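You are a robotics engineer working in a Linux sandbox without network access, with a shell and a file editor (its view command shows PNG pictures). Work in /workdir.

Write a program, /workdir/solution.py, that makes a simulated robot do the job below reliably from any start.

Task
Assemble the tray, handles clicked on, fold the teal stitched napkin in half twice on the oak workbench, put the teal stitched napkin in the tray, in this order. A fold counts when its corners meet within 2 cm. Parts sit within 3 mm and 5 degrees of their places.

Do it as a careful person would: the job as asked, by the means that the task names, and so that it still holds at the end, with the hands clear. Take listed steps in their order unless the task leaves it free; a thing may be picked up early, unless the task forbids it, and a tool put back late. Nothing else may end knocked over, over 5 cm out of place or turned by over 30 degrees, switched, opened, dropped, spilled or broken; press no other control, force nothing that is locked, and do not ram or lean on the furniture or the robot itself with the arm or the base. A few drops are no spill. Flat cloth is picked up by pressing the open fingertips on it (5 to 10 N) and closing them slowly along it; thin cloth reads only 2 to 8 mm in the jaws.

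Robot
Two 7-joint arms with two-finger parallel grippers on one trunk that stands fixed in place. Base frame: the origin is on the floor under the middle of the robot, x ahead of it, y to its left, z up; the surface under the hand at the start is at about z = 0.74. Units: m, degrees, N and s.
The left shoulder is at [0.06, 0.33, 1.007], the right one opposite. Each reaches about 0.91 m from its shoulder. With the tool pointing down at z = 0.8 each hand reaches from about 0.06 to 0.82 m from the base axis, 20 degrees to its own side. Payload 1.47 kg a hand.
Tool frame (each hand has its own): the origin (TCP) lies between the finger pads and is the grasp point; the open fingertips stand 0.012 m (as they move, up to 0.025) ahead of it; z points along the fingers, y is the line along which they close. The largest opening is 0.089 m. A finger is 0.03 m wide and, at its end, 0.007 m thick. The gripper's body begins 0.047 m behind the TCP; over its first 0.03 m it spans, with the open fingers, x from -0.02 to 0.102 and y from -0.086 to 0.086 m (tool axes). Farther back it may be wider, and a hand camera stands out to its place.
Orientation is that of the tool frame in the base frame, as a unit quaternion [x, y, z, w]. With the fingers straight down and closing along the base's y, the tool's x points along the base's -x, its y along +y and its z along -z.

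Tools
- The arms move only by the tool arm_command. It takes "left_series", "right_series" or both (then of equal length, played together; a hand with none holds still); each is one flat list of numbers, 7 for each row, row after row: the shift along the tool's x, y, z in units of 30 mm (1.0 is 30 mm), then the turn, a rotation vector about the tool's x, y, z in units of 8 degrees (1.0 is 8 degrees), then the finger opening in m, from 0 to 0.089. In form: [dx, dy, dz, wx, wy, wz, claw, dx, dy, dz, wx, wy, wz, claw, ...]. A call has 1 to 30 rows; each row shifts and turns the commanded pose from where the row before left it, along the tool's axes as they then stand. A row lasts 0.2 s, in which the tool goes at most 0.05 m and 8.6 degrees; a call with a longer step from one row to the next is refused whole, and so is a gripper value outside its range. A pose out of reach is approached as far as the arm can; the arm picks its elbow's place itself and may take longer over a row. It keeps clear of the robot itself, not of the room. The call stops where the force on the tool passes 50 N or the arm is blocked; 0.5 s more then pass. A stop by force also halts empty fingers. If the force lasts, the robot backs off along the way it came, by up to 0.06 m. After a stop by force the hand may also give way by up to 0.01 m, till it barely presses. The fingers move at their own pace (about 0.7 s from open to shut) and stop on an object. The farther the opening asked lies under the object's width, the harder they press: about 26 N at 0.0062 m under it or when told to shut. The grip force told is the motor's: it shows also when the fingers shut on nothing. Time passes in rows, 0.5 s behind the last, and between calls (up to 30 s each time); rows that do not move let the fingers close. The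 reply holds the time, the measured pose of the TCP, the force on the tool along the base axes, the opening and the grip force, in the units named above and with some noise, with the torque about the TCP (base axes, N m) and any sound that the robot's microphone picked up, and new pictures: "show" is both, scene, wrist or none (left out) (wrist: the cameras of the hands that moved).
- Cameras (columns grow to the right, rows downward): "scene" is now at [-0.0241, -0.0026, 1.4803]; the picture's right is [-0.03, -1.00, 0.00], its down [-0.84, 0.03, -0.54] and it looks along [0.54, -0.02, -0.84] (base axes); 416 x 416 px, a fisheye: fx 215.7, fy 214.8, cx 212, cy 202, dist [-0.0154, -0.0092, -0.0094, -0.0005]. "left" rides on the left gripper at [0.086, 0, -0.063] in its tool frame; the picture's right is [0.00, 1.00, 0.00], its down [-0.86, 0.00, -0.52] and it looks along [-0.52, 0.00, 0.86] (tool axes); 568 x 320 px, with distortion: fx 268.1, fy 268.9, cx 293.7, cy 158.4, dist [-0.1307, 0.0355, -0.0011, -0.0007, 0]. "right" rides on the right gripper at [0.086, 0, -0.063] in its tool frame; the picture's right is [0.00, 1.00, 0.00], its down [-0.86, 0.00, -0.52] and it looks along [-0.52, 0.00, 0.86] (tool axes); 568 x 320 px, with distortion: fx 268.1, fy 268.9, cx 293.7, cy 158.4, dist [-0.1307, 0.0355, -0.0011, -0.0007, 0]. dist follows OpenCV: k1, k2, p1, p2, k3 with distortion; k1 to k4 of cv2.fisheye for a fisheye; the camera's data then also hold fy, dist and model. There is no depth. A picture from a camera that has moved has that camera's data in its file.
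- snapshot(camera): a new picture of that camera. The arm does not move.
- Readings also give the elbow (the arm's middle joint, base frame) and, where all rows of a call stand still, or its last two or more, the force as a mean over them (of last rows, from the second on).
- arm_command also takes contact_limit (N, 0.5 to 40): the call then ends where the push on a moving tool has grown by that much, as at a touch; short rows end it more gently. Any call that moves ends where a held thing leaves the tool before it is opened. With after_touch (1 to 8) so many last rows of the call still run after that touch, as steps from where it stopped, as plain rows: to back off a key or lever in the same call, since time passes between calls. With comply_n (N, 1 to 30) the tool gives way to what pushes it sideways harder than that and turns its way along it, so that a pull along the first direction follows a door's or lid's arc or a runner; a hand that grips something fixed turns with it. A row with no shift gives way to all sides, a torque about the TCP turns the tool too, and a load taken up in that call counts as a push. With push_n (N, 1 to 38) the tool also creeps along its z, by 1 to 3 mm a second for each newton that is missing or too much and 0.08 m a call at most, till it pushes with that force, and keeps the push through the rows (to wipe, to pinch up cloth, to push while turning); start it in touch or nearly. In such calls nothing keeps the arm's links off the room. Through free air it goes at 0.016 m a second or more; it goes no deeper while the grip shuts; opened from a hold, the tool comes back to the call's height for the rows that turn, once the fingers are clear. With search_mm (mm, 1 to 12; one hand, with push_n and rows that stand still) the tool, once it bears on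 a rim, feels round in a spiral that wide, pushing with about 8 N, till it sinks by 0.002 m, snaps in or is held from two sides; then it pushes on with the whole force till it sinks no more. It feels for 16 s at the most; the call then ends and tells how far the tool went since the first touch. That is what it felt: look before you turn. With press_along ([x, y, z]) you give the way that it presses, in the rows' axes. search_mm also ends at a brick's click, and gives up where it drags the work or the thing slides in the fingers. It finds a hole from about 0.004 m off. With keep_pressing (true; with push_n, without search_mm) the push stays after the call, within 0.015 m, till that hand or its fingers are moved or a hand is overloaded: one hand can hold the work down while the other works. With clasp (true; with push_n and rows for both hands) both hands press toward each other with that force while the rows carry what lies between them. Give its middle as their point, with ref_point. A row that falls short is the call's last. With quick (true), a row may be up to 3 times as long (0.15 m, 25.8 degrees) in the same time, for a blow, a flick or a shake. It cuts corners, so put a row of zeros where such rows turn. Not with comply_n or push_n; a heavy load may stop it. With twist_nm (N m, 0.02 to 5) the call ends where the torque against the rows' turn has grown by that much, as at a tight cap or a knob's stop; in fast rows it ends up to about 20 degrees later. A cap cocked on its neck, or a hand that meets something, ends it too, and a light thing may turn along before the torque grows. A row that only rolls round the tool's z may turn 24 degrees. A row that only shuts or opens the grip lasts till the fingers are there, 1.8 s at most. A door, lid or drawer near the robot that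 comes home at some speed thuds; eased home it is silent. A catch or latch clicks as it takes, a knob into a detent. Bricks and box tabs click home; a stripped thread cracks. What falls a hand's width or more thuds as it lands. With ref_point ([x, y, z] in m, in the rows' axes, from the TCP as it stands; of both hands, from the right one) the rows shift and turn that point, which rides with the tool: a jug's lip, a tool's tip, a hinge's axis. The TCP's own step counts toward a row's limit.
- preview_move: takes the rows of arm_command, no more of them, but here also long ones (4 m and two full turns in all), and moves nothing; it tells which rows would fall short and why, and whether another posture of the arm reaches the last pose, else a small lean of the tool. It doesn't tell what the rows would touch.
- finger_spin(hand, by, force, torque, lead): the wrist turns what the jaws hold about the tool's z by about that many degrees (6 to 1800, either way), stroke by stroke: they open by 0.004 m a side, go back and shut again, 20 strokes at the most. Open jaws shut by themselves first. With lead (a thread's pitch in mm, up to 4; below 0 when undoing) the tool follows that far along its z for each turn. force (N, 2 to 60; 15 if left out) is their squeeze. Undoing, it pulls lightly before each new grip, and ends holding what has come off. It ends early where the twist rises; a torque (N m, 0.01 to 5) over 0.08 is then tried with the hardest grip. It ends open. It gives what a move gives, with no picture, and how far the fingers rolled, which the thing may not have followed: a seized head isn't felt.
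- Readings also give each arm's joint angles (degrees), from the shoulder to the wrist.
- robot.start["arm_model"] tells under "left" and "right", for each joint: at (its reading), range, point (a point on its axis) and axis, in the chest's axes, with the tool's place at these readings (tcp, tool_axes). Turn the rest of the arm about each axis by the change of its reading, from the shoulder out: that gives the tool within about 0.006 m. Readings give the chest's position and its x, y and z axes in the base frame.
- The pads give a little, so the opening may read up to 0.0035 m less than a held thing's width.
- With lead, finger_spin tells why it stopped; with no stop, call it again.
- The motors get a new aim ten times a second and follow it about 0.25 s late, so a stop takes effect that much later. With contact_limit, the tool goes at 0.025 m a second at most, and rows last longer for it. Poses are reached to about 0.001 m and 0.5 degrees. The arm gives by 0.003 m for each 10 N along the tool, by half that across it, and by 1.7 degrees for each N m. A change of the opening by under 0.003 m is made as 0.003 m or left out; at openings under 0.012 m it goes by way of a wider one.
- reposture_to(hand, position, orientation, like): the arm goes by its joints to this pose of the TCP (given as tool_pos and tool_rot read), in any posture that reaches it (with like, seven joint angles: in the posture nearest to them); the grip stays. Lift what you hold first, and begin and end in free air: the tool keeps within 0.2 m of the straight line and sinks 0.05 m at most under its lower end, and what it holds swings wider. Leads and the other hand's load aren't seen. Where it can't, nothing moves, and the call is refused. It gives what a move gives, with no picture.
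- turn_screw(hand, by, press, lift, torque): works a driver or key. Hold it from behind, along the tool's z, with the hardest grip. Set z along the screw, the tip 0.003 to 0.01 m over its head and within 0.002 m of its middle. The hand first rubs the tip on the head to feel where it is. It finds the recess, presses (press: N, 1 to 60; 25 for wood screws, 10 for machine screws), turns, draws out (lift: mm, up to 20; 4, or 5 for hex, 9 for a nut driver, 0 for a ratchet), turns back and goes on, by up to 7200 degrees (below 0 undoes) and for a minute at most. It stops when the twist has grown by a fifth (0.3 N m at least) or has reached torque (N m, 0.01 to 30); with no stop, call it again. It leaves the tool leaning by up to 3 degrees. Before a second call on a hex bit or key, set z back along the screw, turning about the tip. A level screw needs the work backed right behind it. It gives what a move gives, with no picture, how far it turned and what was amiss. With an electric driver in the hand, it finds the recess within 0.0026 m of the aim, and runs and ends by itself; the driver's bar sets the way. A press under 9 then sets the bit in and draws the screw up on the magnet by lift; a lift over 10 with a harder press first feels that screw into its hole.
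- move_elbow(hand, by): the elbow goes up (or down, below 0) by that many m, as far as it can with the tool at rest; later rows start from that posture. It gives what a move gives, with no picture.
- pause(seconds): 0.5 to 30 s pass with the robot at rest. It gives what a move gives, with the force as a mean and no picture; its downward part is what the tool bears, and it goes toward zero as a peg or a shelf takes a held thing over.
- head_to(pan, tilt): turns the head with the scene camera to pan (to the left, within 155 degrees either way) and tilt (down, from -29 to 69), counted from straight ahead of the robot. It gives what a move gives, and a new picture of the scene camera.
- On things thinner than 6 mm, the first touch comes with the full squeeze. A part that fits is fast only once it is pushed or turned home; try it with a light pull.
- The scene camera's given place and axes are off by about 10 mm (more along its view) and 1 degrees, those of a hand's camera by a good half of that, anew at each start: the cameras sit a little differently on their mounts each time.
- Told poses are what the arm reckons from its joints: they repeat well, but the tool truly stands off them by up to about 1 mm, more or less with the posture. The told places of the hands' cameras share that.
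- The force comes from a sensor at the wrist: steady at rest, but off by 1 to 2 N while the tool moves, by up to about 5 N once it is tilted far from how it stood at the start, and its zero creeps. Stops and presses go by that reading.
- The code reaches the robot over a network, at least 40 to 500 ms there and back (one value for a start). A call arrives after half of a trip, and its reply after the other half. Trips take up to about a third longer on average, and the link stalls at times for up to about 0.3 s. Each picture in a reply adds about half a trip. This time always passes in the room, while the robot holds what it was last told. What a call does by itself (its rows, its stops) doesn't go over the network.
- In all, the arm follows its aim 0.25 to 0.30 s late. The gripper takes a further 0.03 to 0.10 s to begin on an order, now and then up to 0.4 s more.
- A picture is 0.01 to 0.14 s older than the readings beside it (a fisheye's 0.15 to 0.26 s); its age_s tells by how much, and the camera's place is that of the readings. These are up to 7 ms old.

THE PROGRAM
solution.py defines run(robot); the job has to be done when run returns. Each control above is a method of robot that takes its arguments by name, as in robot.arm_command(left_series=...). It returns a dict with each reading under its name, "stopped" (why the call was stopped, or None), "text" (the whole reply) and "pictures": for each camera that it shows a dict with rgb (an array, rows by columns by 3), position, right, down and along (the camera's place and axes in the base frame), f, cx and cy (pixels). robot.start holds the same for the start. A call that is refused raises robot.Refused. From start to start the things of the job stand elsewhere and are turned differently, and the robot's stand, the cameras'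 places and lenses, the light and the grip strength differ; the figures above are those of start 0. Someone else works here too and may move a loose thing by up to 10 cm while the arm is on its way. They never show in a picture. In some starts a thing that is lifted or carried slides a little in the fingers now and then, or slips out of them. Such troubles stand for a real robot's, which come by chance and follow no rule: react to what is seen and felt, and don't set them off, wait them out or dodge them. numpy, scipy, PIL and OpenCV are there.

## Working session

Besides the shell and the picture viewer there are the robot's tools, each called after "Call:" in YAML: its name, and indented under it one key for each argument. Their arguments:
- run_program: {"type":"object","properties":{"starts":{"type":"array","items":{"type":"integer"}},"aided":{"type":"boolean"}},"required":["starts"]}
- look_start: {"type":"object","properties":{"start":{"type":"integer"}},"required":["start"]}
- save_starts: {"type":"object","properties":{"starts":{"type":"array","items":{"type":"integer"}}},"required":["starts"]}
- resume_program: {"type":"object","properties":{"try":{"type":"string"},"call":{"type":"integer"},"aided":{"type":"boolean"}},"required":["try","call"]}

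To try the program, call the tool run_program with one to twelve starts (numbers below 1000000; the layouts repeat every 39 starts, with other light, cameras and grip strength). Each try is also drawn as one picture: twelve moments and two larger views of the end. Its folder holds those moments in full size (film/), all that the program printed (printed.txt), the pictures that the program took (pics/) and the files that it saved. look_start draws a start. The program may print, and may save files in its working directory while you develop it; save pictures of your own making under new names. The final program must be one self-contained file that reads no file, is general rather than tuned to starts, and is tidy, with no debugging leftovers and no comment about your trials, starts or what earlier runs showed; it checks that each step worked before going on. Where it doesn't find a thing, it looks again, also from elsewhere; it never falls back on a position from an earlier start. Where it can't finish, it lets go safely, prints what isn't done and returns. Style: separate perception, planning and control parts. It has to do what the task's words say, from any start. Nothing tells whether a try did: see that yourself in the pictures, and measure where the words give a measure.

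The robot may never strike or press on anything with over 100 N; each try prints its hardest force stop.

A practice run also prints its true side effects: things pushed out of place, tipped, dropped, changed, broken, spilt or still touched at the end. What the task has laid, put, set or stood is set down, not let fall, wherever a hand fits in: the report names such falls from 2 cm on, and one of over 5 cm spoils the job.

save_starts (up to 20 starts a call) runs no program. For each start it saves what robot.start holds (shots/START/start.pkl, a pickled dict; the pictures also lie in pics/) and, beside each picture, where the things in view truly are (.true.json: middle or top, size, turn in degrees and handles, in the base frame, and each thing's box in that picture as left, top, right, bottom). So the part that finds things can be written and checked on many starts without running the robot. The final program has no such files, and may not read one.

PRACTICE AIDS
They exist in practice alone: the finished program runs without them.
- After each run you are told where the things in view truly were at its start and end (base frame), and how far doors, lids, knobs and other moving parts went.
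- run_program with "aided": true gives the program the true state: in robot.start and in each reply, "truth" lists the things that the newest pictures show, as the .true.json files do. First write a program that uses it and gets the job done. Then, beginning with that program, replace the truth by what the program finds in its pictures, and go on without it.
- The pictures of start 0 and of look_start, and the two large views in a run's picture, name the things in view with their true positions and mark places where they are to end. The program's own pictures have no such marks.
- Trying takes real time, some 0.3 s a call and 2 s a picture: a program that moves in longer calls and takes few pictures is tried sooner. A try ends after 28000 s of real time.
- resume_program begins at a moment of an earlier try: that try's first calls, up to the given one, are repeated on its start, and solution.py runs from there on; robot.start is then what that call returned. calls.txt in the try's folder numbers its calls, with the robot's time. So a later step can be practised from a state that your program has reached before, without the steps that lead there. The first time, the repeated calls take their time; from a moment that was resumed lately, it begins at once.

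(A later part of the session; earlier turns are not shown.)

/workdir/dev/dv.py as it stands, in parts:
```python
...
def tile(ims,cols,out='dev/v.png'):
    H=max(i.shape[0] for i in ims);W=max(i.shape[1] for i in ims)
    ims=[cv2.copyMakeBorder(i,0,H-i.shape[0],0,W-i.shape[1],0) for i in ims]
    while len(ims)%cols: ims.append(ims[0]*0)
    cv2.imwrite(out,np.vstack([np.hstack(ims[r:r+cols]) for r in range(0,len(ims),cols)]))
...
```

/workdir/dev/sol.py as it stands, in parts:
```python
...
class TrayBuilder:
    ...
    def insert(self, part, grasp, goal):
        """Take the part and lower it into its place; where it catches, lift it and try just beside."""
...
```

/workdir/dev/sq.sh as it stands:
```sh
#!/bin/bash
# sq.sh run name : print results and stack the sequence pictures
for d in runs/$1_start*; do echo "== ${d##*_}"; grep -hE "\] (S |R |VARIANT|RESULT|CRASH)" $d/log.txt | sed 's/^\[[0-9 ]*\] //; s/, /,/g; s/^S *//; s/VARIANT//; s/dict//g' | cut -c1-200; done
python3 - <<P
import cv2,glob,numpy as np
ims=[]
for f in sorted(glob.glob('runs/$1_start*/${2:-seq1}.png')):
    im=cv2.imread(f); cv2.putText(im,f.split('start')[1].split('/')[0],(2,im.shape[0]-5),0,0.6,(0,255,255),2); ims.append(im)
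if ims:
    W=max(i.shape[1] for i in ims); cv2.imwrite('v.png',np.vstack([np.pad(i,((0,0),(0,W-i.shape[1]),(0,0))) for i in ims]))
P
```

Call:
run_program:
  starts: [11,12,13,22,33,4,0,2,3,5,6,8]
  aided: true

```text
start 11: the program ran to its end; ended at 142 s after 57 calls; force stops 0; side effects: none; picture: runs/042_start11/film.png
truly, at the start (base frame, m): notched tray side middle [0.638, -0.12, 0.767], turned 0.0 degrees; plain tray side middle [0.638, -0.166, 0.763], turned 0.0 degrees; notched tray side middle [0.638, -0.212, 0.767], turned 0.0 degrees; plain tray side middle [0.638, -0.258, 0.763], turned 0.0 degrees; brass handle middle [0.76, -0.385, 0.744], turned 28.0 degrees; brass handle middle [0.546, -0.341, 0.75], turned -95.0 degrees; teal stitched napkin middle [0.658, 0.313, 0.741], its own corners [[0.801, 0.205, 0.741], [0.768, 0.447, 0.742], [0.523, 0.416, 0.741], [0.556, 0.175, 0.743]], 100% lying open; oak workbench top [0.648, -0.29, 0.74], turned -90.0 degrees; tray top [0.638, 0.025, 0.754], turned -90.0 degrees; napkin tray middle [0.638, 0.025, 0.75], turned -90.0 degrees
truly, at the end (base frame, m): notched tray side middle [0.638, -0.12, 0.767], turned 0.0 degrees; plain tray side middle [0.638, -0.166, 0.763], turned 0.0 degrees; notched tray side middle [0.638, -0.212, 0.767], turned 0.0 degrees; plain tray side middle [0.638, -0.258, 0.763], turned 0.0 degrees; brass handle middle [0.546, -0.341, 0.75], turned -95.0 degrees; teal stitched napkin middle [0.436, 0.311, 0.749], its own corners [[0.408, 0.246, 0.741], [0.394, 0.261, 0.743], [0.391, 0.255, 0.741], [0.373, 0.265, 0.742]], 24% lying open; oak workbench top [0.648, -0.29, 0.74], turned -90.0 degrees; tray top [0.638, 0.025, 0.754], turned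 -90.0 degrees; tray parts board middle [0.638, -0.11, 0.751], turned -90.0 degrees; napkin tray middle [0.638, 0.025, 0.75], turned -90.0 degrees

start 12: the program ran to its end; ended at 180 s after 61 calls; force stops 0; side effects: none; picture: runs/042_start12/film.png
truly, at the start (base frame, m): notched tray side middle [0.688, -0.27, 0.767], turned 0.0 degrees; plain tray side middle [0.688, -0.316, 0.763], turned 0.0 degrees; notched tray side middle [0.688, -0.362, 0.767], turned 0.0 degrees; plain tray side middle [0.688, -0.408, 0.763], turned 0.0 degrees; brass handle middle [0.745, -0.5, 0.75], turned -105.0 degrees; brass handle middle [0.567, -0.49, 0.748], turned 24.0 degrees; teal stitched napkin middle [0.642, 0.208, 0.741], its own corners [[0.715, 0.045, 0.741], [0.803, 0.273, 0.742], [0.574, 0.364, 0.741], [0.486, 0.137, 0.743]], 100% lying open; oak workbench top [0.698, -0.44, 0.74], turned -90.0 degrees; tray top [0.688, -0.125, 0.754], turned -90.0 degrees
truly, at the end (base frame, m): notched tray side middle [0.688, -0.27, 0.767], turned 0.0 degrees; plain tray side middle [0.688, -0.316, 0.763], turned 0.0 degrees; brass handle middle [0.567, -0.49, 0.748], turned 24.0 degrees; teal stitched napkin middle [0.475, 0.204, 0.75], its own corners [[0.432, 0.139, 0.741], [0.445, 0.141, 0.741], [0.429, 0.15, 0.741], [0.425, 0.146, 0.745]], 19% lying open; tray top [0.688, -0.125, 0.754], turned -90.0 degrees; tray parts board middle [0.688, -0.26, 0.751], turned -90.0 degrees; napkin tray middle [0.688, -0.125, 0.75], turned -90.0 degrees

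start 13: the program ran to its end; ended at 176 s after 61 calls; force stops 0; side effects: none; picture: runs/042_start13/film.png
truly, at the start (base frame, m): notched tray side middle [0.588, -0.22, 0.767], turned 0.0 degrees; plain tray side middle [0.588, -0.266, 0.763], turned 0.0 degrees; notched tray side middle [0.588, -0.312, 0.767], turned 0.0 degrees; plain tray side middle [0.588, -0.358, 0.763], turned 0.0 degrees; brass handle middle [0.758, -0.283, 0.744], turned -58.0 degrees; brass handle middle [0.502, -0.395, 0.75], turned -167.0 degrees; teal stitched napkin middle [0.577, 0.235, 0.741], its own corners [[0.739, 0.159, 0.741], [0.658, 0.389, 0.742], [0.424, 0.31, 0.741], [0.505, 0.079, 0.743]], 100% lying open; oak workbench top [0.598, -0.39, 0.74], turned -90.0 degrees; tray top [0.588, -0.075, 0.754], turned -90.0 degrees; napkin tray middle [0.588, -0.075, 0.75], turned -90.0 degrees
truly, at the end (base frame, m): notched tray side middle [0.588, -0.22, 0.767], turned 0.0 degrees; plain tray side middle [0.588, -0.266, 0.763], turned 0.0 degrees; notched tray side middle [0.588, -0.312, 0.767], turned 0.0 degrees; plain tray side middle [0.588, -0.358, 0.763], turned 0.0 degrees; brass handle middle [0.502, -0.395, 0.75], turned -167.0 degrees; teal stitched napkin middle [0.366, 0.208, 0.746], its own corners [[0.301, 0.15, 0.742], [0.309, 0.147, 0.742], [0.326, 0.14, 0.742], [0.297, 0.17, 0.743]], 26% lying open; oak workbench top [0.598, -0.39, 0.74], turned -90.0 degrees; tray top [0.588, -0.075, 0.754], turned -90.0 degrees; tray parts board middle [0.588, -0.21, 0.751], turned -90.0 degrees; napkin tray middle [0.588, -0.075, 0.75], turned -90.0 degrees

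start 22: the program ran to its end; ended at 181 s after 61 calls; force stops 0; side effects: none; picture: runs/042_start22/film.png
truly, at the start (base frame, m): notched tray side middle [0.588, -0.32, 0.767], turned 0.0 degrees; plain tray side middle [0.588, -0.366, 0.763], turned 0.0 degrees; notched tray side middle [0.588, -0.412, 0.767], turned 0.0 degrees; plain tray side middle [0.588, -0.458, 0.763], turned 0.0 degrees; brass handle middle [0.666, -0.487, 0.75], turned -1.0 degrees; brass handle middle [0.491, -0.508, 0.75], turned -82.0 degrees; teal stitched napkin middle [0.551, 0.112, 0.741], its own corners [[0.685, -0.008, 0.741], [0.673, 0.236, 0.742], [0.426, 0.227, 0.741], [0.438, -0.017, 0.743]], 100% lying open; oak workbench top [0.598, -0.49, 0.74], turned -90.0 degrees; tray top [0.588, -0.175, 0.754], turned -90.0 degrees; napkin tray middle [0.588, -0.175, 0.75], turned -90.0 degrees; tray parts board middle [0.588, -0.31, 0.751], turned -90.0 degrees
truly, at the end (base frame, m): notched tray side middle [0.588, -0.32, 0.767], turned 0.0 degrees; plain tray side middle [0.588, -0.366, 0.763], turned 0.0 degrees; notched tray side middle [0.588, -0.412, 0.767], turned 0.0 degrees; plain tray side middle [0.588, -0.458, 0.763], turned 0.0 degrees; brass handle middle [0.491, -0.508, 0.75], turned -82.0 degrees; teal stitched napkin middle [0.383, 0.097, 0.746], its own corners [[0.334, 0.046, 0.743], [0.334, 0.035, 0.741], [0.32, 0.048, 0.741], [0.321, 0.056, 0.746]], 26% lying open; oak workbench top [0.598, -0.49, 0.74], turned -90.0 degrees; tray top [0.588, -0.175, 0.754], turned -90.0 degrees; tray parts board middle [0.588, -0.31, 0.751], turned -90.0 degrees; napkin tray middle [0.588, -0.175, 0.75], turned -90.0 degrees

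start 33: the program ran to its end; ended at 159 s after 57 calls; force stops 0; side effects: none; picture: runs/042_start33/film.png
truly, at the start (base frame, m): notched tray side middle [0.638, -0.17, 0.767], turned 0.0 degrees; plain tray side middle [0.638, -0.216, 0.763], turned 0.0 degrees; notched tray side middle [0.638, -0.262, 0.767], turned 0.0 degrees; plain tray side middle [0.638, -0.308, 0.763], turned 0.0 degrees; brass handle middle [0.688, -0.238, 0.764], turned -4.0 degrees; brass handle middle [0.568, -0.393, 0.75], turned -41.0 degrees; teal stitched napkin middle [0.648, 0.294, 0.741], its own corners [[0.814, 0.229, 0.741], [0.718, 0.453, 0.742], [0.49, 0.358, 0.741], [0.586, 0.134, 0.743]], 100% lying open; oak workbench top [0.648, -0.34, 0.74], turned -90.0 degrees; tray top [0.638, -0.025, 0.754], turned -90.0 degrees; tray parts board middle [0.638, -0.16, 0.751], turned -90.0 degrees; napkin tray middle [0.638, -0.025, 0.75], turned -90.0 degrees
truly, at the end (base frame, m): notched tray side middle [0.638, -0.17, 0.767], turned 0.0 degrees; plain tray side middle [0.638, -0.216, 0.763], turned 0.0 degrees; notched tray side middle [0.638, -0.262, 0.767], turned 0.0 degrees; plain tray side middle [0.638, -0.308, 0.763], turned 0.0 degrees; brass handle middle [0.568, -0.393, 0.75], turned -41.0 degrees; teal stitched napkin middle [0.429, 0.256, 0.746], its own corners [[0.38, 0.202, 0.743], [0.368, 0.188, 0.742], [0.362, 0.24, 0.741], [0.371, 0.216, 0.749]], 28% lying open; oak workbench top [0.648, -0.34, 0.74], turned -90.0 degrees; tray top [0.638, -0.025, 0.754], turned -90.0 degrees; tray parts board middle [0.638, -0.16, 0.751], turned -90.0 degrees; napkin tray middle [0.638, -0.025, 0.75], turned -90.0 degrees

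start 4: the program ran to its end; ended at 150 s after 61 calls; force stops 0; side effects: none; picture: runs/042_start4/film.png
truly, at the start (base frame, m): notched tray side middle [0.588, -0.17, 0.767], turned 0.0 degrees; plain tray side middle [0.588, -0.216, 0.763], turned 0.0 degrees; notched tray side middle [0.588, -0.262, 0.767], turned 0.0 degrees; plain tray side middle [0.588, -0.308, 0.763], turned 0.0 degrees; brass handle middle [0.62, -0.43, 0.747], turned 50.0 degrees; brass handle middle [0.529, -0.4, 0.75], turned -177.0 degrees; teal stitched napkin middle [0.567, 0.287, 0.741], its own corners [[0.732, 0.219, 0.741], [0.64, 0.445, 0.742], [0.41, 0.354, 0.741], [0.503, 0.128, 0.743]], 100% lying open; oak workbench top [0.598, -0.34, 0.74], turned -90.0 degrees; tray top [0.588, -0.025, 0.754], turned -90.0 degrees; tray parts board middle [0.588, -0.16, 0.751], turned -90.0 degrees; napkin tray middle [0.588, -0.025, 0.75], turned -90.0 degrees
truly, at the end (base frame, m): notched tray side middle [0.588, -0.17, 0.767], turned 0.0 degrees; plain tray side middle [0.588, -0.216, 0.763], turned 0.0 degrees; notched tray side middle [0.588, -0.262, 0.767], turned 0.0 degrees; plain tray side middle [0.588, -0.308, 0.763], turned 0.0 degrees; brass handle middle [0.62, -0.43, 0.747], turned 50.0 degrees; brass handle middle [0.529, -0.4, 0.75], turned -177.0 degrees; teal stitched napkin middle [0.372, 0.292, 0.749], its own corners [[0.329, 0.246, 0.742], [0.303, 0.265, 0.744], [0.293, 0.276, 0.749], [0.329, 0.253, 0.768]], 19% lying open; oak workbench top [0.598, -0.34, 0.74], turned -90.0 degrees; tray top [0.588, -0.025, 0.754], turned -90.0 degrees; tray parts board middle [0.588, -0.16, 0.751], turned -90.0 degrees; napkin tray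 middle [0.588, -0.025, 0.75], turned -90.0 degrees

start 0: the program ran to its end; ended at 28 s after 13 calls; force stops 0; side effects: nt napkin is still touched; picture: runs/042_start0/film.png
truly, at the start (base frame, m): notched tray side middle [0.588, -0.17, 0.767], turned 0.0 degrees; plain tray side middle [0.588, -0.216, 0.763], turned 0.0 degrees; notched tray side middle [0.588, -0.262, 0.767], turned 0.0 degrees; plain tray side middle [0.588, -0.308, 0.763], turned 0.0 degrees; brass handle middle [0.738, -0.337, 0.744], turned -130.0 degrees; brass handle middle [0.463, -0.348, 0.748], turned -152.0 degrees; teal stitched napkin middle [0.542, 0.271, 0.741], its own corners [[0.634, 0.118, 0.741], [0.694, 0.354, 0.742], [0.456, 0.418, 0.741], [0.395, 0.182, 0.743]], 100% lying open; oak workbench top [0.598, -0.34, 0.74], turned -90.0 degrees; tray top [0.588, -0.025, 0.754], turned -90.0 degrees; tray parts board middle [0.588, -0.16, 0.751], turned -90.0 degrees; napkin tray middle [0.588, -0.025, 0.75], turned -90.0 degrees
truly, at the end (base frame, m): notched tray side middle [0.588, -0.17, 0.767], turned 0.0 degrees; plain tray side middle [0.588, -0.216, 0.763], turned 0.0 degrees; notched tray side middle [0.588, -0.262, 0.767], turned 0.0 degrees; plain tray side middle [0.588, -0.308, 0.763], turned 0.0 degrees; brass handle middle [0.738, -0.337, 0.744], turned -130.0 degrees; brass handle middle [0.463, -0.348, 0.748], turned -152.0 degrees; teal stitched napkin middle [0.445, 0.232, 0.745], its own corners [[0.543, 0.107, 0.741], [0.541, 0.351, 0.742], [0.354, 0.351, 0.741], [0.357, 0.107, 0.743]], 77% lying open; oak workbench top [0.598, -0.34, 0.74], turned -90.0 degrees; tray top [0.588, -0.025, 0.754], turned -90.0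 degrees; napkin tray middle [0.588, -0.025, 0.75], turned -90.0 degrees; tray parts board middle [0.588, -0.16, 0.751], turned -90.0 degrees

start 2: the program ran to its end; ended at 174 s after 61 calls; force stops 0; side effects: none; picture: runs/042_start2/film.png
truly, at the start (base frame, m): notched tray side middle [0.638, -0.27, 0.767], turned 0.0 degrees; plain tray side middle [0.638, -0.316, 0.763], turned 0.0 degrees; notched tray side middle [0.638, -0.362, 0.767], turned 0.0 degrees; plain tray side middle [0.638, -0.408, 0.763], turned 0.0 degrees; brass handle middle [0.73, -0.445, 0.75], turned 35.0 degrees; brass handle middle [0.558, -0.462, 0.75], turned 84.0 degrees; teal stitched napkin middle [0.661, 0.178, 0.741], its own corners [[0.826, 0.109, 0.741], [0.735, 0.335, 0.742], [0.505, 0.246, 0.741], [0.596, 0.019, 0.743]], 100% lying open; oak workbench top [0.648, -0.44, 0.74], turned -90.0 degrees; tray top [0.638, -0.125, 0.754], turned -90.0 degrees; napkin tray middle [0.638, -0.125, 0.75], turned -90.0 degrees
truly, at the end (base frame, m): notched tray side middle [0.638, -0.27, 0.767], turned 0.0 degrees; plain tray side middle [0.638, -0.316, 0.763], turned 0.0 degrees; notched tray side middle [0.638, -0.362, 0.767], turned 0.0 degrees; plain tray side middle [0.638, -0.408, 0.763], turned 0.0 degrees; brass handle middle [0.558, -0.462, 0.75], turned 84.0 degrees; teal stitched napkin middle [0.431, 0.156, 0.748], its own corners [[0.371, 0.112, 0.747], [0.37, 0.101, 0.741], [0.392, 0.106, 0.741], [0.371, 0.122, 0.755]], 22% lying open; tray top [0.638, -0.125, 0.754], turned -90.0 degrees; tray parts board middle [0.638, -0.26, 0.751], turned -90.0 degrees; napkin tray middle [0.638, -0.125, 0.75], turned -90.0 degrees

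start 3: the program ran to its end; ended at 30 s after 14 calls; force stops 0; side effects: nt napkin is still touched; picture: runs/042_start3/film.png
truly, at the start (base frame, m): notched tray side middle [0.688, -0.22, 0.767], turned 0.0 degrees; plain tray side middle [0.688, -0.266, 0.763], turned 0.0 degrees; notched tray side middle [0.688, -0.312, 0.767], turned 0.0 degrees; plain tray side middle [0.688, -0.358, 0.763], turned 0.0 degrees; brass handle middle [0.72, -0.547, 0.744], turned -5.0 degrees; teal stitched napkin middle [0.707, 0.209, 0.741], its own corners [[0.837, 0.085, 0.741], [0.833, 0.329, 0.742], [0.586, 0.328, 0.741], [0.59, 0.084, 0.743]], 100% lying open; oak workbench top [0.698, -0.39, 0.74], turned -90.0 degrees; tray top [0.688, -0.075, 0.754], turned -90.0 degrees; napkin tray middle [0.688, -0.075, 0.75], turned -90.0 degrees
truly, at the end (base frame, m): notched tray side middle [0.688, -0.22, 0.767], turned 0.0 degrees; plain tray side middle [0.688, -0.266, 0.763], turned 0.0 degrees; notched tray side middle [0.688, -0.312, 0.767], turned 0.0 degrees; plain tray side middle [0.688, -0.358, 0.763], turned 0.0 degrees; teal stitched napkin middle [0.465, 0.18, 0.743], its own corners [[0.571, 0.052, 0.741], [0.575, 0.296, 0.742], [0.366, 0.303, 0.741], [0.362, 0.059, 0.743]], 88% lying open; oak workbench top [0.698, -0.39, 0.74], turned -90.0 degrees; tray top [0.688, -0.075, 0.754], turned -90.0 degrees; napkin tray middle [0.688, -0.075, 0.75], turned -90.0 degrees; tray parts board middle [0.688, -0.21, 0.751], turned -90.0 degrees

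start 5: the program ran to its end; ended at 182 s after 57 calls; force stops 0; side effects: none; picture: runs/042_start5/film.png
truly, at the start (base frame, m): notched tray side middle [0.588, -0.17, 0.767], turned 0.0 degrees; plain tray side middle [0.588, -0.216, 0.763], turned 0.0 degrees; notched tray side middle [0.588, -0.262, 0.767], turned 0.0 degrees; plain tray side middle [0.588, -0.308, 0.763], turned 0.0 degrees; brass handle middle [0.693, -0.371, 0.75], turned 72.0 degrees; brass handle middle [0.604, -0.414, 0.749], turned 12.0 degrees; teal stitched napkin middle [0.557, 0.253, 0.741], its own corners [[0.713, 0.165, 0.741], [0.649, 0.401, 0.742], [0.41, 0.338, 0.741], [0.474, 0.103, 0.743]], 100% lying open; oak workbench top [0.598, -0.34, 0.74], turned -90.0 degrees; tray top [0.588, -0.025, 0.754], turned -90.0 degrees; tray parts board middle [0.588, -0.16, 0.751], turned -90.0 degrees; napkin tray middle [0.588, -0.025, 0.75], turned -90.0 degrees
truly, at the end (base frame, m): notched tray side middle [0.588, -0.17, 0.767], turned 0.0 degrees; plain tray side middle [0.588, -0.216, 0.763], turned 0.0 degrees; notched tray side middle [0.588, -0.262, 0.767], turned 0.0 degrees; plain tray side middle [0.588, -0.308, 0.763], turned 0.0 degrees; brass handle middle [0.604, -0.414, 0.749], turned 12.0 degrees; teal stitched napkin middle [0.403, 0.241, 0.753], its own corners [[0.397, 0.189, 0.741], [0.402, 0.254, 0.741], [0.373, 0.212, 0.741], [0.344, 0.223, 0.743]], 24% lying open; oak workbench top [0.598, -0.34, 0.74], turned -90.0 degrees; tray top [0.588, -0.025, 0.754], turned -90.0 degrees; tray parts board middle [0.588, -0.16, 0.751], turned -90.0 degrees; napkin tray middle [0.588, -0.025, 0.75], turned -90.0 degrees

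start 6: the program ran to its end; ended at 175 s after 59 calls; force stops 0; side effects: none; picture: runs/042_start6/film.png
truly, at the start (base frame, m): notched tray side middle [0.588, -0.17, 0.767], turned 0.0 degrees; plain tray side middle [0.588, -0.216, 0.763], turned 0.0 degrees; notched tray side middle [0.588, -0.262, 0.767], turned 0.0 degrees; plain tray side middle [0.588, -0.308, 0.763], turned 0.0 degrees; brass handle middle [0.668, -0.368, 0.75], turned -106.0 degrees; brass handle middle [0.539, -0.411, 0.749], turned -173.0 degrees; teal stitched napkin middle [0.559, 0.245, 0.741], its own corners [[0.686, 0.118, 0.741], [0.688, 0.362, 0.742], [0.441, 0.367, 0.741], [0.439, 0.123, 0.743]], 100% lying open; oak workbench top [0.598, -0.34, 0.74], turned -90.0 degrees; tray top [0.588, -0.025, 0.754], turned -90.0 degrees; tray parts board middle [0.588, -0.16, 0.751], turned -90.0 degrees; napkin tray middle [0.588, -0.025, 0.75], turned -90.0 degrees
truly, at the end (base frame, m): notched tray side middle [0.588, -0.17, 0.767], turned 0.0 degrees; plain tray side middle [0.588, -0.216, 0.763], turned 0.0 degrees; notched tray side middle [0.588, -0.262, 0.767], turned 0.0 degrees; plain tray side middle [0.588, -0.308, 0.763], turned 0.0 degrees; brass handle middle [0.539, -0.411, 0.749], turned -173.0 degrees; teal stitched napkin middle [0.38, 0.243, 0.745], its own corners [[0.338, 0.17, 0.743], [0.321, 0.188, 0.743], [0.323, 0.182, 0.741], [0.318, 0.188, 0.743]], 27% lying open; oak workbench top [0.598, -0.34, 0.74], turned -90.0 degrees; tray top [0.588, -0.025, 0.754], turned -90.0 degrees; tray parts board middle [0.588, -0.16, 0.751], turned -90.0 degrees; napkin tray middle [0.588, -0.025, 0.75], turned -90.0 degrees

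start 8: the program ran to its end; ended at 153 s after 57 calls; force stops 0; side effects: none; picture: runs/042_start8/film.png
truly, at the start (base frame, m): notched tray side middle [0.688, -0.22, 0.767], turned 0.0 degrees; plain tray side middle [0.688, -0.266, 0.763], turned 0.0 degrees; notched tray side middle [0.688, -0.312, 0.767], turned 0.0 degrees; plain tray side middle [0.688, -0.358, 0.763], turned 0.0 degrees; brass handle middle [0.747, -0.39, 0.75], turned 167.0 degrees; brass handle middle [0.593, -0.392, 0.75], turned -5.0 degrees; teal stitched napkin middle [0.663, 0.224, 0.741], its own corners [[0.819, 0.137, 0.741], [0.754, 0.372, 0.742], [0.515, 0.309, 0.741], [0.581, 0.074, 0.743]], 100% lying open; oak workbench top [0.698, -0.39, 0.74], turned -90.0 degrees; tray top [0.688, -0.075, 0.754], turned -90.0 degrees
truly, at the end (base frame, m): notched tray side middle [0.688, -0.22, 0.767], turned 0.0 degrees; plain tray side middle [0.688, -0.266, 0.763], turned 0.0 degrees; brass handle middle [0.593, -0.392, 0.75], turned -5.0 degrees; teal stitched napkin middle [0.496, 0.213, 0.747], its own corners [[0.437, 0.159, 0.741], [0.434, 0.162, 0.741], [0.432, 0.171, 0.741], [0.43, 0.171, 0.744]], 24% lying open; tray top [0.688, -0.075, 0.754], turned -90.0 degrees; tray parts board middle [0.688, -0.21, 0.751], turned -90.0 degrees; napkin tray middle [0.688, -0.075, 0.75], turned -90.0 degrees
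```

```bash
cd /workdir; dev/sq.sh 042 seq1
```

```text
== start0
 a=(op=0.08,push=3,free=0.02),b=(op=0.08,push=3,free=0.02),c=(ang=45,off=(0.045,-0.045))
CRASH Traceback (most recent call last):
== start11
 a=(op=0.045,push=8,free=0),b=(op=0.06,push=8,free=0),c=(ang=90,off=(0.04,-0.05))
RESULT1 [[-2,-14],[25,-17]] 22 w [2.0,2.3] in [-19,27,-23,16] hang [-103,-102,-103,-119]
RESULT2 33 [-88,42] [[4,-3],[-2,1],[-12,-12],[9,14]] 22 w [7.6] hang [-98,-108,-111,-87]
RESULT3 0.075 90 (0.04,-0.05) -> 35 [-2,-21] [[5,-5],[0,-3],[-11,-11],[6,19]] 25 w [6.5] hang [-12,-18,-3,-24]
RESULT3 0.075 90 (0.04,-0.05) -> 40 [0,3] [[4,-2],[-2,0],[-9,-17],[7,19]] 34 w [5.9] hang [-12,-16,-2,-28]
== start12
 a=(op=0.08,push=8,free=0.02),b=(op=0.08,push=8,free=0.02),c=(ang=90,off=(0.04,-0.05))
RESULT1 [[3,-1],[4,-1]] 19 w [3.8,3.2] in [-36,38,-40,38] hang [-86,-82,-86,-87]
RESULT2 22 [-44,38] [[-4,-13],[6,3],[-4,3],[3,8]] 38 w [3.8] hang [-87,-83,-83,-77]
RESULT3 0.075 90 (0.04,-0.05) -> 21 [-2,3] [[-2,-11],[4,1],[-4,2],[3,8]] 36 w [6.1] hang [-9,-28,-20,-24]
RESULT3 0.075 90 (0.04,-0.05) -> 21 [0,2] [[-3,-12],[6,4],[-5,1],[2,8]] 34 w [7.7] hang [-8,-27,-19,-22]
== start13
 a=(op=0.045,push=3,free=0.02),b=(op=0.06,push=3,free=0.02),c=(ang=0,off=(0.05,-0.04))
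RESULT1 [[-13,-8],[-3,-8]] 16 w [2.4,2.7] in [-7,15,-18,20] hang [-123,-106,-107,-101]
RESULT2 32 [-88,41] [[-5,0],[-9,-13],[-2,5],[15,8]] 31 w [3.3] hang [-99,-105,-99,-87]
RESULT3 0.075 0 (0.05,-0.04) -> 37 [4,1] [[-4,0],[-11,-15],[-2,6],[17,9]] 26 w [7.2] hang [-21,-31,-15,2]
RESULT3 0.075 0 (0.05,-0.04) -> 42 [2,-3] [[-5,-1],[-12,-17],[-1,7],[19,10]] 27 w [7.5] hang [-23,-35,-14,3]
== start2
 a=(op=0.045,push=8,free=0.02),b=(op=0.06,push=8,free=0.02),c=(ang=45,off=(0.045,-0.045))
RESULT1 [[-9,-5],[2,-6]] 16 w [2.3,2.3] in [-29,21,-16,22] hang [-95,-102,-104,-104]
RESULT2 29 [-97,38] [[-14,-3],[2,-6],[-1,1],[13,8]] 44 w [2.7] hang [-114,-103,-99,-88]
RESULT3 0.075 45 (0.045,-0.045) -> 28 [3,3] [[-13,3],[-2,-15],[1,5],[13,8]] 44 w [6.7] hang [4,-6,9,13]
RESULT3 0.075 45 (0.045,-0.045) -> 26 [4,2] [[-10,5],[-3,-16],[1,5],[11,6]] 42 w [7.6] hang [10,3,15,19]
== start22
 a=(op=0.06,push=3,free=0.02),b=(op=0.06,push=3,free=0.02),c=(ang=90,off=(0.04,-0.05))
RESULT1 [[2,-6],[11,-7]] 9 w [2.1,4.0] in [-28,26,-27,19] hang [-97,-96,-95,-103]
RESULT2 24 [-94,38] [[-11,-6],[0,6],[1,-5],[10,6]] 22 w [2.7] hang [-112,-104,-97,-86]
RESULT3 0.075 90 (0.04,-0.05) -> 22 [5,-1] [[-12,-4],[3,7],[0,-6],[9,4]] 19 w [8.0] hang [-17,-32,-15,-19]
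RESULT3 0.075 90 (0.04,-0.05) -> 25 [-3,-6] [[-11,-7],[2,7],[0,-7],[10,6]] 20 w [7.1] hang [-7,-23,-7,-11]
== start3
 a=(op=0.06,push=8,free=0.02),b=(op=0.06,push=8,free=0.02),c=(ang=0,off=(0.05,-0.04))
CRASH Traceback (most recent call last):
== start33
 a=(op=0.06,push=3,free=0),b=(op=0.06,push=3,free=0),c=(ang=0,off=(0.05,-0.04))
RESULT1 [[3,1],[1,1]] 18 w [2.9,2.3] in [-29,27,-26,32] hang [-99,-101,-98,-95]
RESULT2 41 [-81,41] [[-19,10],[17,-10],[-6,-2],[7,2]] 20 w [6.4] hang [-113,-81,-102,-98]
RESULT3 0.075 0 (0.05,-0.04) -> 50 [6,4] [[-23,3],[27,5],[-9,-8],[5,-1]] 17 w [8.1] hang [-43,-16,-26,-8]
RESULT3 0.075 0 (0.05,-0.04) -> 52 [0,-1] [[-23,3],[29,8],[-10,-10],[4,-1]] 18 w [7.5] hang [-38,-4,-25,-8]
== start4
 a=(op=0.08,push=8,free=0),b=(op=0.08,push=8,free=0),c=(ang=0,off=(0.05,-0.04))
RESULT1 [[-2,-2],[-1,-4]] 20 w [7.2,5.1] in [-35,38,-38,38] hang [-98,-94,-96,-92]
RESULT2 27 [-60,54] [[-10,3],[-5,5],[-1,-6],[16,-2]] 32 w [6.8] hang [-81,-78,-92,-82]
RESULT3 0.075 0 (0.05,-0.04) -> 46 [68,6] [[12,4],[25,5],[-17,-6],[-20,-3]] 40 w [8.4] hang [-35,-32,-19,5]
RESULT3 0.075 0 (0.05,-0.04) -> 47 [-34,-4] [[5,10],[17,20],[-15,-15],[-8,-15]] 29 w [1.5] hang [-89,-85,-89,-52]
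== start5
 a=(op=0.08,push=3,free=0),b=(op=0.08,push=3,free=0),c=(ang=90,off=(0.04,-0.05))
RESULT1 [[-3,-2],[-6,-2]] 17 w [7.7,2.9] in [-37,34,-38,39] hang [-83,-91,-91,-87]
RESULT2 66 [-64,33] [[39,-24],[-12,14],[-25,-6],[-2,16]] 49 w [6.7] hang [-114,-90,-114,-89]
RESULT3 0.075 90 (0.04,-0.05) -> 77 [-8,-19] [[40,-26],[-8,9],[-36,-15],[4,32]] 41 w [6.7] hang [2,-33,-58,-27]
RESULT3 0.075 90 (0.04,-0.05) -> 66 [-1,-13] [[36,-21],[-8,5],[-29,-20],[1,35]] 41 w [7.2] hang [0,-40,-52,-49]
== start6
 a=(op=0.045,push=3,free=0),b=(op=0.06,push=3,free=0),c=(ang=45,off=(0.045,-0.045))
RESULT1 [[-2,-11],[15,-11]] 13 w [3.2,2.3] in [-19,23,-23,17] hang [-106,-99,-100,-113]
RESULT2 28 [-97,40] [[8,5],[2,1],[-14,-13],[5,6]] 19 w [7.2] hang [-92,-104,-113,-94]
RESULT3 0.075 45 (0.045,-0.045) -> 28 [-6,-5] [[7,5],[1,3],[-14,-14],[6,6]] 16 w [7.2] hang [22,15,9,24]
RESULT3 0.075 45 (0.045,-0.045) -> 27 [-6,-4] [[6,4],[0,2],[-12,-13],[6,7]] 16 w [6.4] hang [27,17,15,30]
== start8
 a=(op=0.06,push=8,free=0),b=(op=0.06,push=8,free=0),c=(ang=45,off=(0.045,-0.045))
RESULT1 [[-3,-2],[3,-3]] 16 w [2.4,3.2] in [-27,31,-27,32] hang [-92,-101,-102,-102]
RESULT2 13 [-85,48] [[-5,-3],[5,2],[-6,-3],[6,4]] 27 w [4.5] hang [-101,-92,-104,-94]
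RESULT3 0.075 45 (0.045,-0.045) -> 16 [0,-1] [[-4,-2],[7,3],[-7,-5],[5,4]] 29 w [5.6] hang [21,21,21,27]
RESULT3 0.075 45 (0.045,-0.045) -> 14 [0,-3] [[-4,-1],[5,2],[-7,-4],[5,4]] 31 w [6.7] hang [23,21,22,29]
```

View /workdir/v.png

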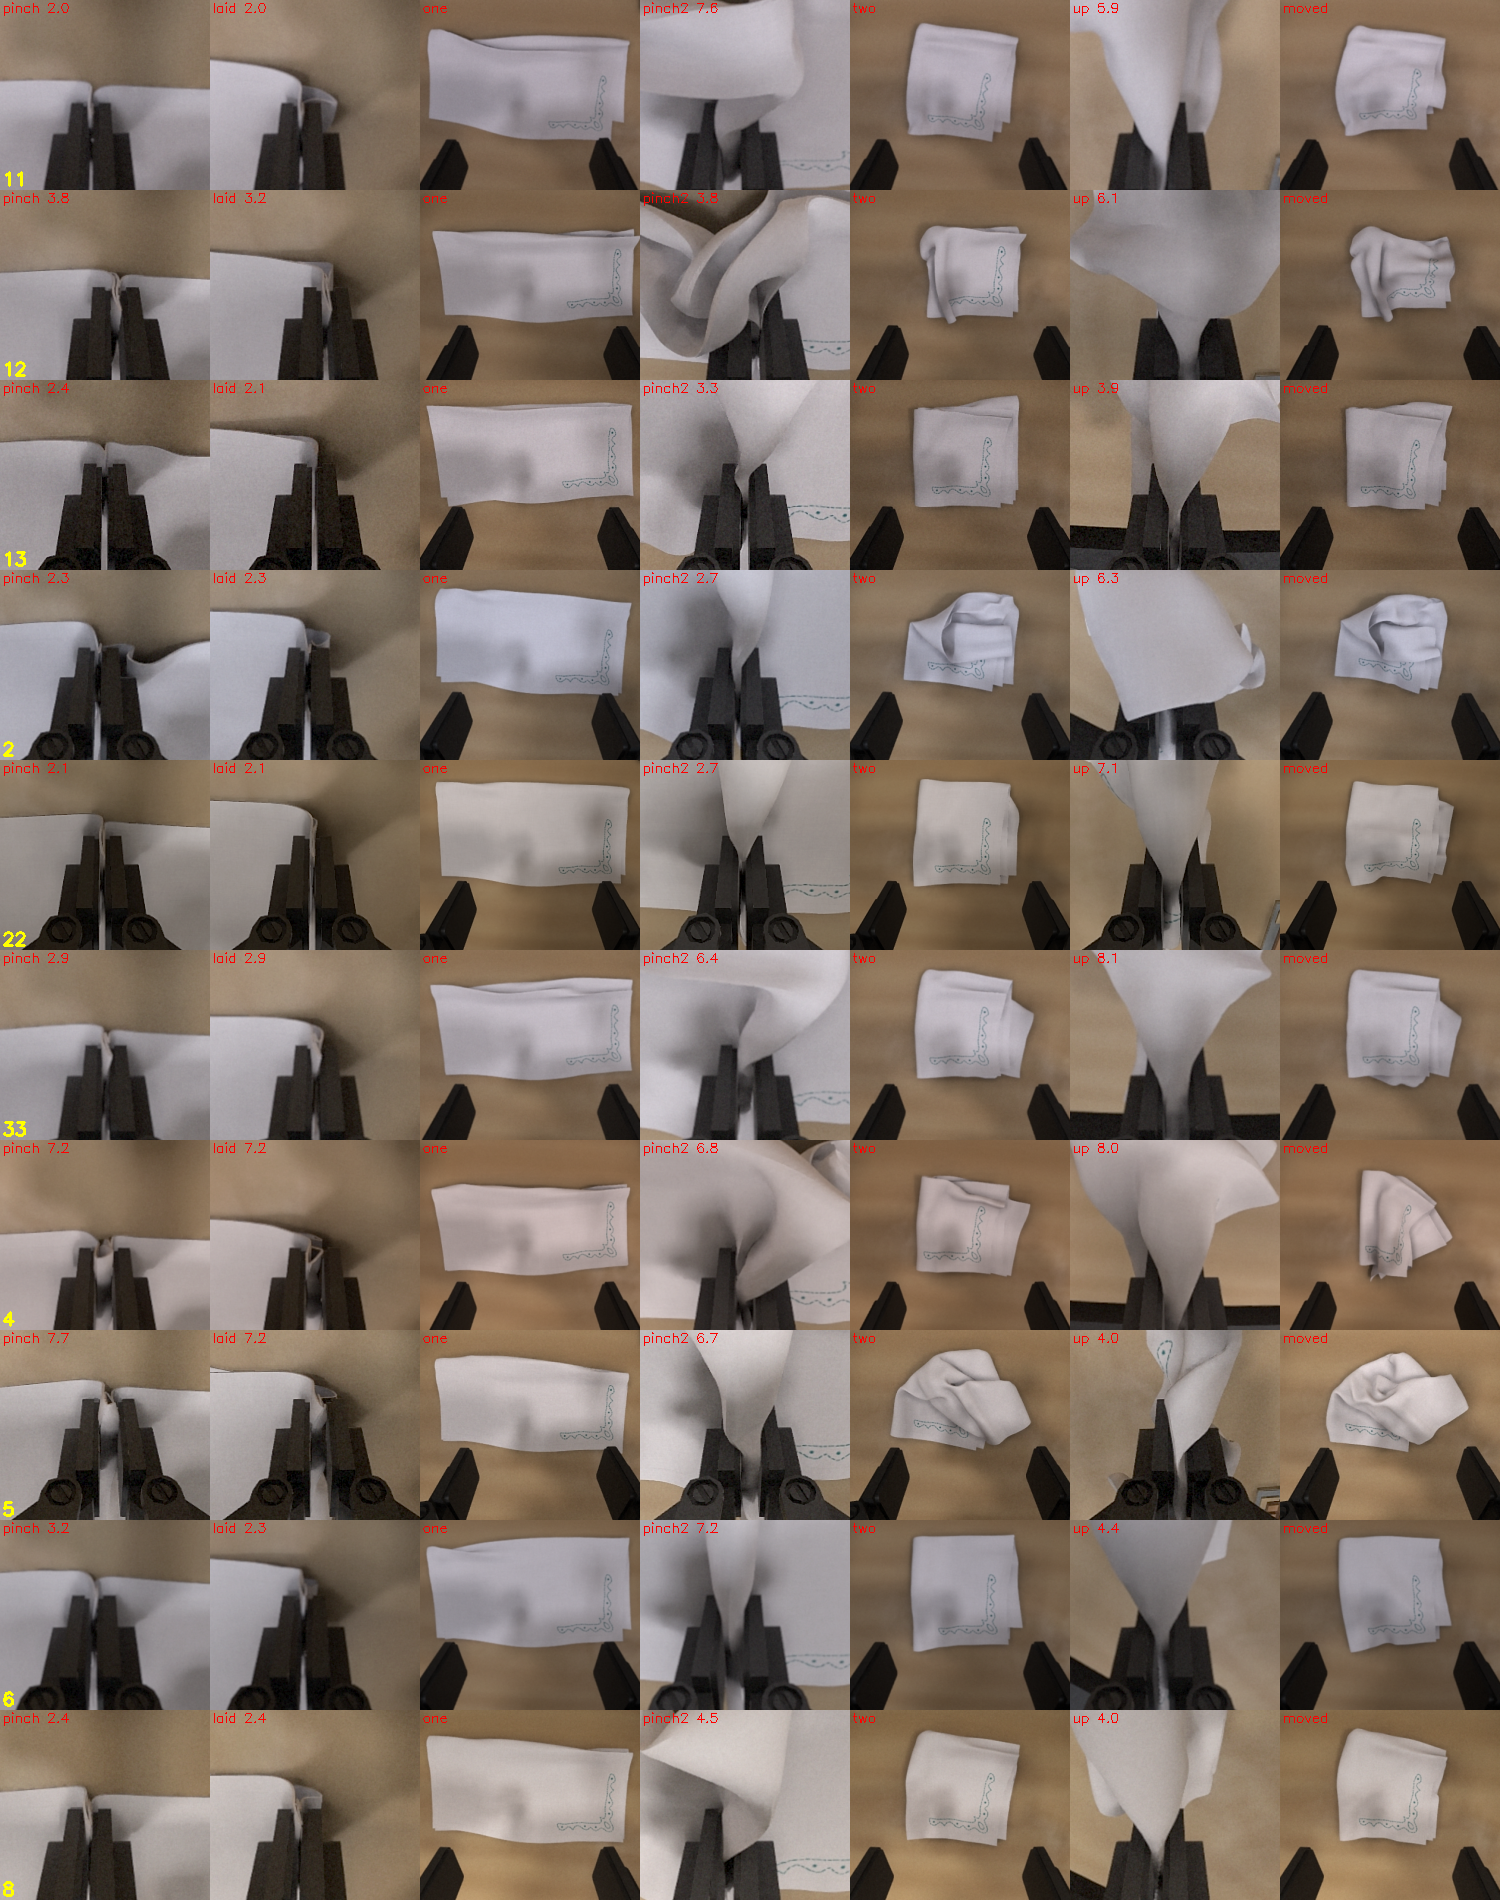

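```bash
cd /workdir; for s in 0 3; do grep -v "^  " runs/042_start$s/log.txt | tail -5 | cut -c1-250; done
```

```text
[13 28]   . arm_c  l[447.5,333.8,768.6] F[0.0,0.3,-0.1] w19.1 J[5,8,-5,146,1,26,88] r[451.0,126.3,768.5] F[-0.1,-0.1,0.0] w18.3 J[36,40,16,95,-15,46,-31] stopped in row 1 (left hand): the held thing left the tool; the commanded pose is now the 
[13 28] CRASH Traceback (most recent call last):
<run_path>.Mishap: stopped in row 1 (left hand): the held thing left the tool; the commanded pose is now the measured one

[13 28] END
[14 30]   . arm_c  l[468.2,282.8,767.3] F[0.1,-0.2,-0.3] w17.3 J[16,12,-9,142,4,27,93] r[468.2,73.4,766.9] F[0.1,-0.4,0.3] w17.3 J[22,38,26,102,-23,45,-31] stopped in row 1 (left hand): the held thing left the tool; the commanded pose is now the 
[14 30] CRASH Traceback (most recent call last):
<run_path>.Mishap: stopped in row 1 (left hand): the held thing left the tool; the commanded pose is now the measured one

[14 30] END
```

```bash
cd /workdir; for d in runs/01[4-9]_start* runs/02[0-9]_start*; do n=$(cat $d/log.txt $d/printed.txt 2>/dev/null | grep -cE "RESULT"); [ $n -gt 0 ] && { echo -n "${d#runs/} $(grep -m1 -oE "v=dict\(op[^)]*\)" $d/solution.py | cut -c1-60) | "; cat $d/log.txt $d/printed.txt 2>/dev/null | grep -hE "VARIANT|RESULT" | cut -c1-110 | head -3 | tr '\n' ' '; echo; }; done
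```

```text
014_start100 v=dict(op=0.02,a=0.008,b=0.014,h=0.095,z=0.004,l0=0,l1=45,en | VARIANT a=0.012,l1=20,stroke=0.03,sz=-0.002,end=0.012 RESULT [[-148.27, -132.49], [-8.1, 2.71]] 
014_start22 v=dict(op=0.02,a=0.008,b=0.014,h=0.095,z=0.004,l0=0,l1=45,en | VARIANT a=0.008,l1=45 RESULT [[-34.01, -0.24], [-167.66, 124.98]] 
014_start61 v=dict(op=0.02,a=0.008,b=0.014,h=0.095,z=0.004,l0=0,l1=45,en | VARIANT a=0.005,l0=-30,l1=40,end=0.008 RESULT [[-247.16, -0.0], [-247.16, 0.0]] 
015_start22 v=dict(op=0.03,b=0.022,op2=0.04,op3=0.04,lean=25,push=7) | VARIANT op=0.04,op2=0.06,way=-1 RESULT1 [[-1.96, -1.07], [-3.96, -1.14]] RESULT2 39.6 [[-6.79, -19.51], [-1.22, 19.72], [9.5, 0.1], [-1.49, -0.3]] 
015_start61 v=dict(op=0.03,b=0.022,op2=0.04,op3=0.04,lean=25,push=7) | VARIANT op=0.03,op2=0.04 RESULT1 [[-2.67, -9.1], [-22.58, -11.83]] RESULT2 63.3 [[-8.36, -31.58], [-4.65, 31.6], [-2.96, 12.65], [15.97, -12.68]] 
018_start26 v=dict(op=0.045,b=0.02,op2=0.045,op3=0.045,lean=20,push=7,tw | VARIANT two=0 RESULT1 [[-2.0, -6.0], [6.0, -6.0]] RESULT2 23.5 [[6.25, 12.75], [-3.75, -5.25], [-3.75, 2.75], [1.25, -10.25]] 
018_start65 v=dict(op=0.045,b=0.02,op2=0.045,op3=0.045,lean=20,push=7,tw | VARIANT two=1 RESULT1 [[7.0, -8.0], [14.0, -10.0]] RESULT2 80.0 [[11.0, -4.75], [33.0, 27.25], [-23.0, 9.25], [-21.0, -31.75]] 
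019_start0 v=dict(op=0.04,b=0.02,op2=0.045,lean=20,push=7,ten=0.002,ze= | VARIANT ten=0.002 RESULT1 [[9.0, 4.0], [-2.0, 3.0]] RESULT2 61.5 [[-89, -66, -3], [-81, -76, -3], [-109, -45, -3], [-52, -22, -4]] 
019_start13 v=dict(op=0.04,b=0.02,op2=0.045,lean=20,push=7,ten=0.002,ze= | VARIANT ten=0.003,op=0.05,op2=0.055 RESULT1 [[7.0, -2.0], [6.0, -2.0]] RESULT2 22.6 [[-95, -46, -2], [-93, -53, -2], [-109, -37, -3], [-96, -51, -3]] 
019_start2 v=dict(op=0.04,b=0.02,op2=0.045,lean=20,push=7,ten=0.002,ze= | VARIANT ten=0.003,op=0.05,op2=0.055 RESULT1 [[7.0, -4.0], [9.0, -4.0]] RESULT2 21.3 [[-91, -52, -2], [-92, -58, -2], [-106, -42, -3], [-93, -56, -3]] 
019_start4 v=dict(op=0.04,b=0.02,op2=0.045,lean=20,push=7,ten=0.002,ze= | VARIANT ten=0.002 RESULT1 [[-6.0, -11.0], [11.0, -12.0]] RESULT2 25.0 [[-95, -55, -2], [-102, -52, 0], [-115, -47, -3], [-95, -62, -3]] 
020_start0 v=dict(op=0.05,b=0.02,op2=0.05,op3=0.045,lean=20,push=9,ten= | VARIANT slow=2,op=0.06,op2=0.06,in3=0.008 RESULT1 [[-4.36, -2.65], [-3.07, -3.25]] RESULT2 50.2 [[-131, 98, -3], [-137, 102, -3], [-141, 94, -3], [-166, 62, -3]] 
020_start11 v=dict(op=0.05,b=0.02,op2=0.05,op3=0.045,lean=20,push=9,ten= | VARIANT slow=2,op=0.044,op2=0.044,in3=0.008,push=10 RESULT1 [[-16.4, -1.71], [-18.28, -2.4]] RESULT2 17.0 [[-114, 98, -3], [-104, 87, -4], [-117, 98, -2], [-109, 96, 2]] 
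020_start12 v=dict(op=0.05,b=0.02,op2=0.05,op3=0.045,lean=20,push=9,ten= | VARIANT slow=1 RESULT1 [[-13.75, -6.07], [-6.75, -7.78]] RESULT2 56.9 [[-108, 21, -3], [-52, 11, -3], [-101, 37, -3], [-96, 23, 3]] 
020_start2 v=dict(op=0.05,b=0.02,op2=0.05,op3=0.045,lean=20,push=9,ten= | VARIANT slow=2 RESULT1 [[-2.48, -1.97], [-2.14, -2.91]] RESULT2 33.2 [[-121, 21, -3], [-109, 52, -4], [-132, 38, -3], [-134, 40, 0]] 
021_start0 v=dict(op=0.055,b=0.02,op2=0.05,op3=0.045,lean=20,push=9,ten | VARIANT two=1,two3=0 RESULT1 [[7.0, 0.0], [6.0, -1.0]] RESULT1b [[-1.0, -6.0], [-1.0, -6.0]] [[122, 56, -2], [123, 62, -2], [-122, 53, -2], [-121, 59, 1]] 
021_start1 v=dict(op=0.055,b=0.02,op2=0.05,op3=0.045,lean=20,push=9,ten | VARIANT two=0,off=0.012,off3=0.012 RESULT1 [[-1.0, -2.0], [0.0, -3.0]] RESULT2 46.7 [[-107, 51, 2], [-61, 43, -3], [-94, 61, 6], [-90, 58, 12]] 0.772 
021_start2 v=dict(op=0.055,b=0.02,op2=0.05,op3=0.045,lean=20,push=9,ten | VARIANT two=0,off=0.0 RESULT1 [[12.0, 5.0], [2.0, 5.0]] RESULT2 111.2 [[-52, 53, -3], [-77, 35, -3], [-77, -48, -4], [-93, 62, 2]] 0.776 
021_start4 v=dict(op=0.055,b=0.02,op2=0.05,op3=0.045,lean=20,push=9,ten | VARIANT two=1,two3=1 RESULT1 [[18.0, 6.0], [2.0, 6.0]] RESULT1b [[7.0, -17.0], [5.0, -1.0]] [[124, 52, -2], [117, 69, -2], [-121, 56, -2], [-126, 57, 0]] 
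022_start1 v=dict(op=0.05,off=0.03,two=0,sh=0.002,push=9,lr=20,yl=0.042 | VARIANT off=0.03 RESULT2 13.6 [[-98, 84, -2], [-87, 92, -3], [-93, 87, -1], [-88, 85, 3]] 0.766 
023_start1 v=dict(op=0.05,off=0.03,two=0,sh=0.002,push=9,lr=20,yl=0.042 | VARIANT off=0.04 RESULT2 160.3 [[-124, 128, -3], [-105, 56, -1], [-134, -32, -3], [-87, 58, 0]] 0.775 
024_start1 v=dict(op=0.05,off=0.03,two=0,sh=0.002,push=9,lr=20,yl=0.042 | VARIANT off=0.036,op=0.065 RESULT2 23.4 [[-96, 71, -2], [-78, 72, -3], [-96, 57, -2], [-86, 65, 0]] 0.779 
025_start1 v=dict(op=0.05,off=0.03,two=0,sh=0.002,push=9,lr=20,yl=0.042 | VARIANT two=1 RESULT2 58.0 [[-121, 13, 0], [-95, 60, -3], [-110, 4, 13], [-100, 52, 2]] 0.762 
```

```bash
cd /workdir; ls runs/042_start12/pics | head -20; python3 - <<'E'
import cv2,glob,numpy as np,sys
sys.path.insert(0,'dev')
from dv import tile
ims=[]
for s in (12,33,4,8,11,5):
    f=sorted(glob.glob(f'runs/042_start{s}/pics/*left.png'))[3]
    im=cv2.imread(f)[20:170,90:490]; g=im.astype(np.float32); g=(g-g.min())/(g.max()-g.min()); im=cv2.resize((255*g**1.3).astype(np.uint8),None,fx=1.7,fy=1.7,interpolation=cv2.INTER_CUBIC); cv2.putText(im,str(s),(5,20),0,0.7,(0,0,255),2); ims.append(im)
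tile(ims,2,'v.png')
E
```

```text
000_left.json
000_left.png
000_right.json
000_right.png
000_scene.json
000_scene.png
004_scene.json
004_scene.png
006_scene.json
006_scene.png
020_left.json
020_left.png
024_left.json
024_left.png
032_left.json
032_left.png
040_left.json
040_left.png
049_left.json
049_left.png
```

```bash
cd /workdir; python3 - <<'E'
import cv2,glob,numpy as np,sys
sys.path.insert(0,'dev')
from dv import tile
ims=[]
for s in (12,33,4,8,11,5):
    f=sorted(glob.glob(f'runs/042_start{s}/pics/*left.png'))[3]
    im=cv2.imread(f)[20:170,90:490]; g=im.astype(np.float32); g=(g-g.min())/(g.max()-g.min()); im=cv2.resize((255*g**1.3).astype(np.uint8),None,fx=1.7,fy=1.7,interpolation=cv2.INTER_CUBIC); cv2.putText(im,str(s)+f[-12:],(5,20),0,0.7,(0,0,255),2); ims.append(im)
tile(ims,2,'v.png')
E
```

```text
(no output)
```

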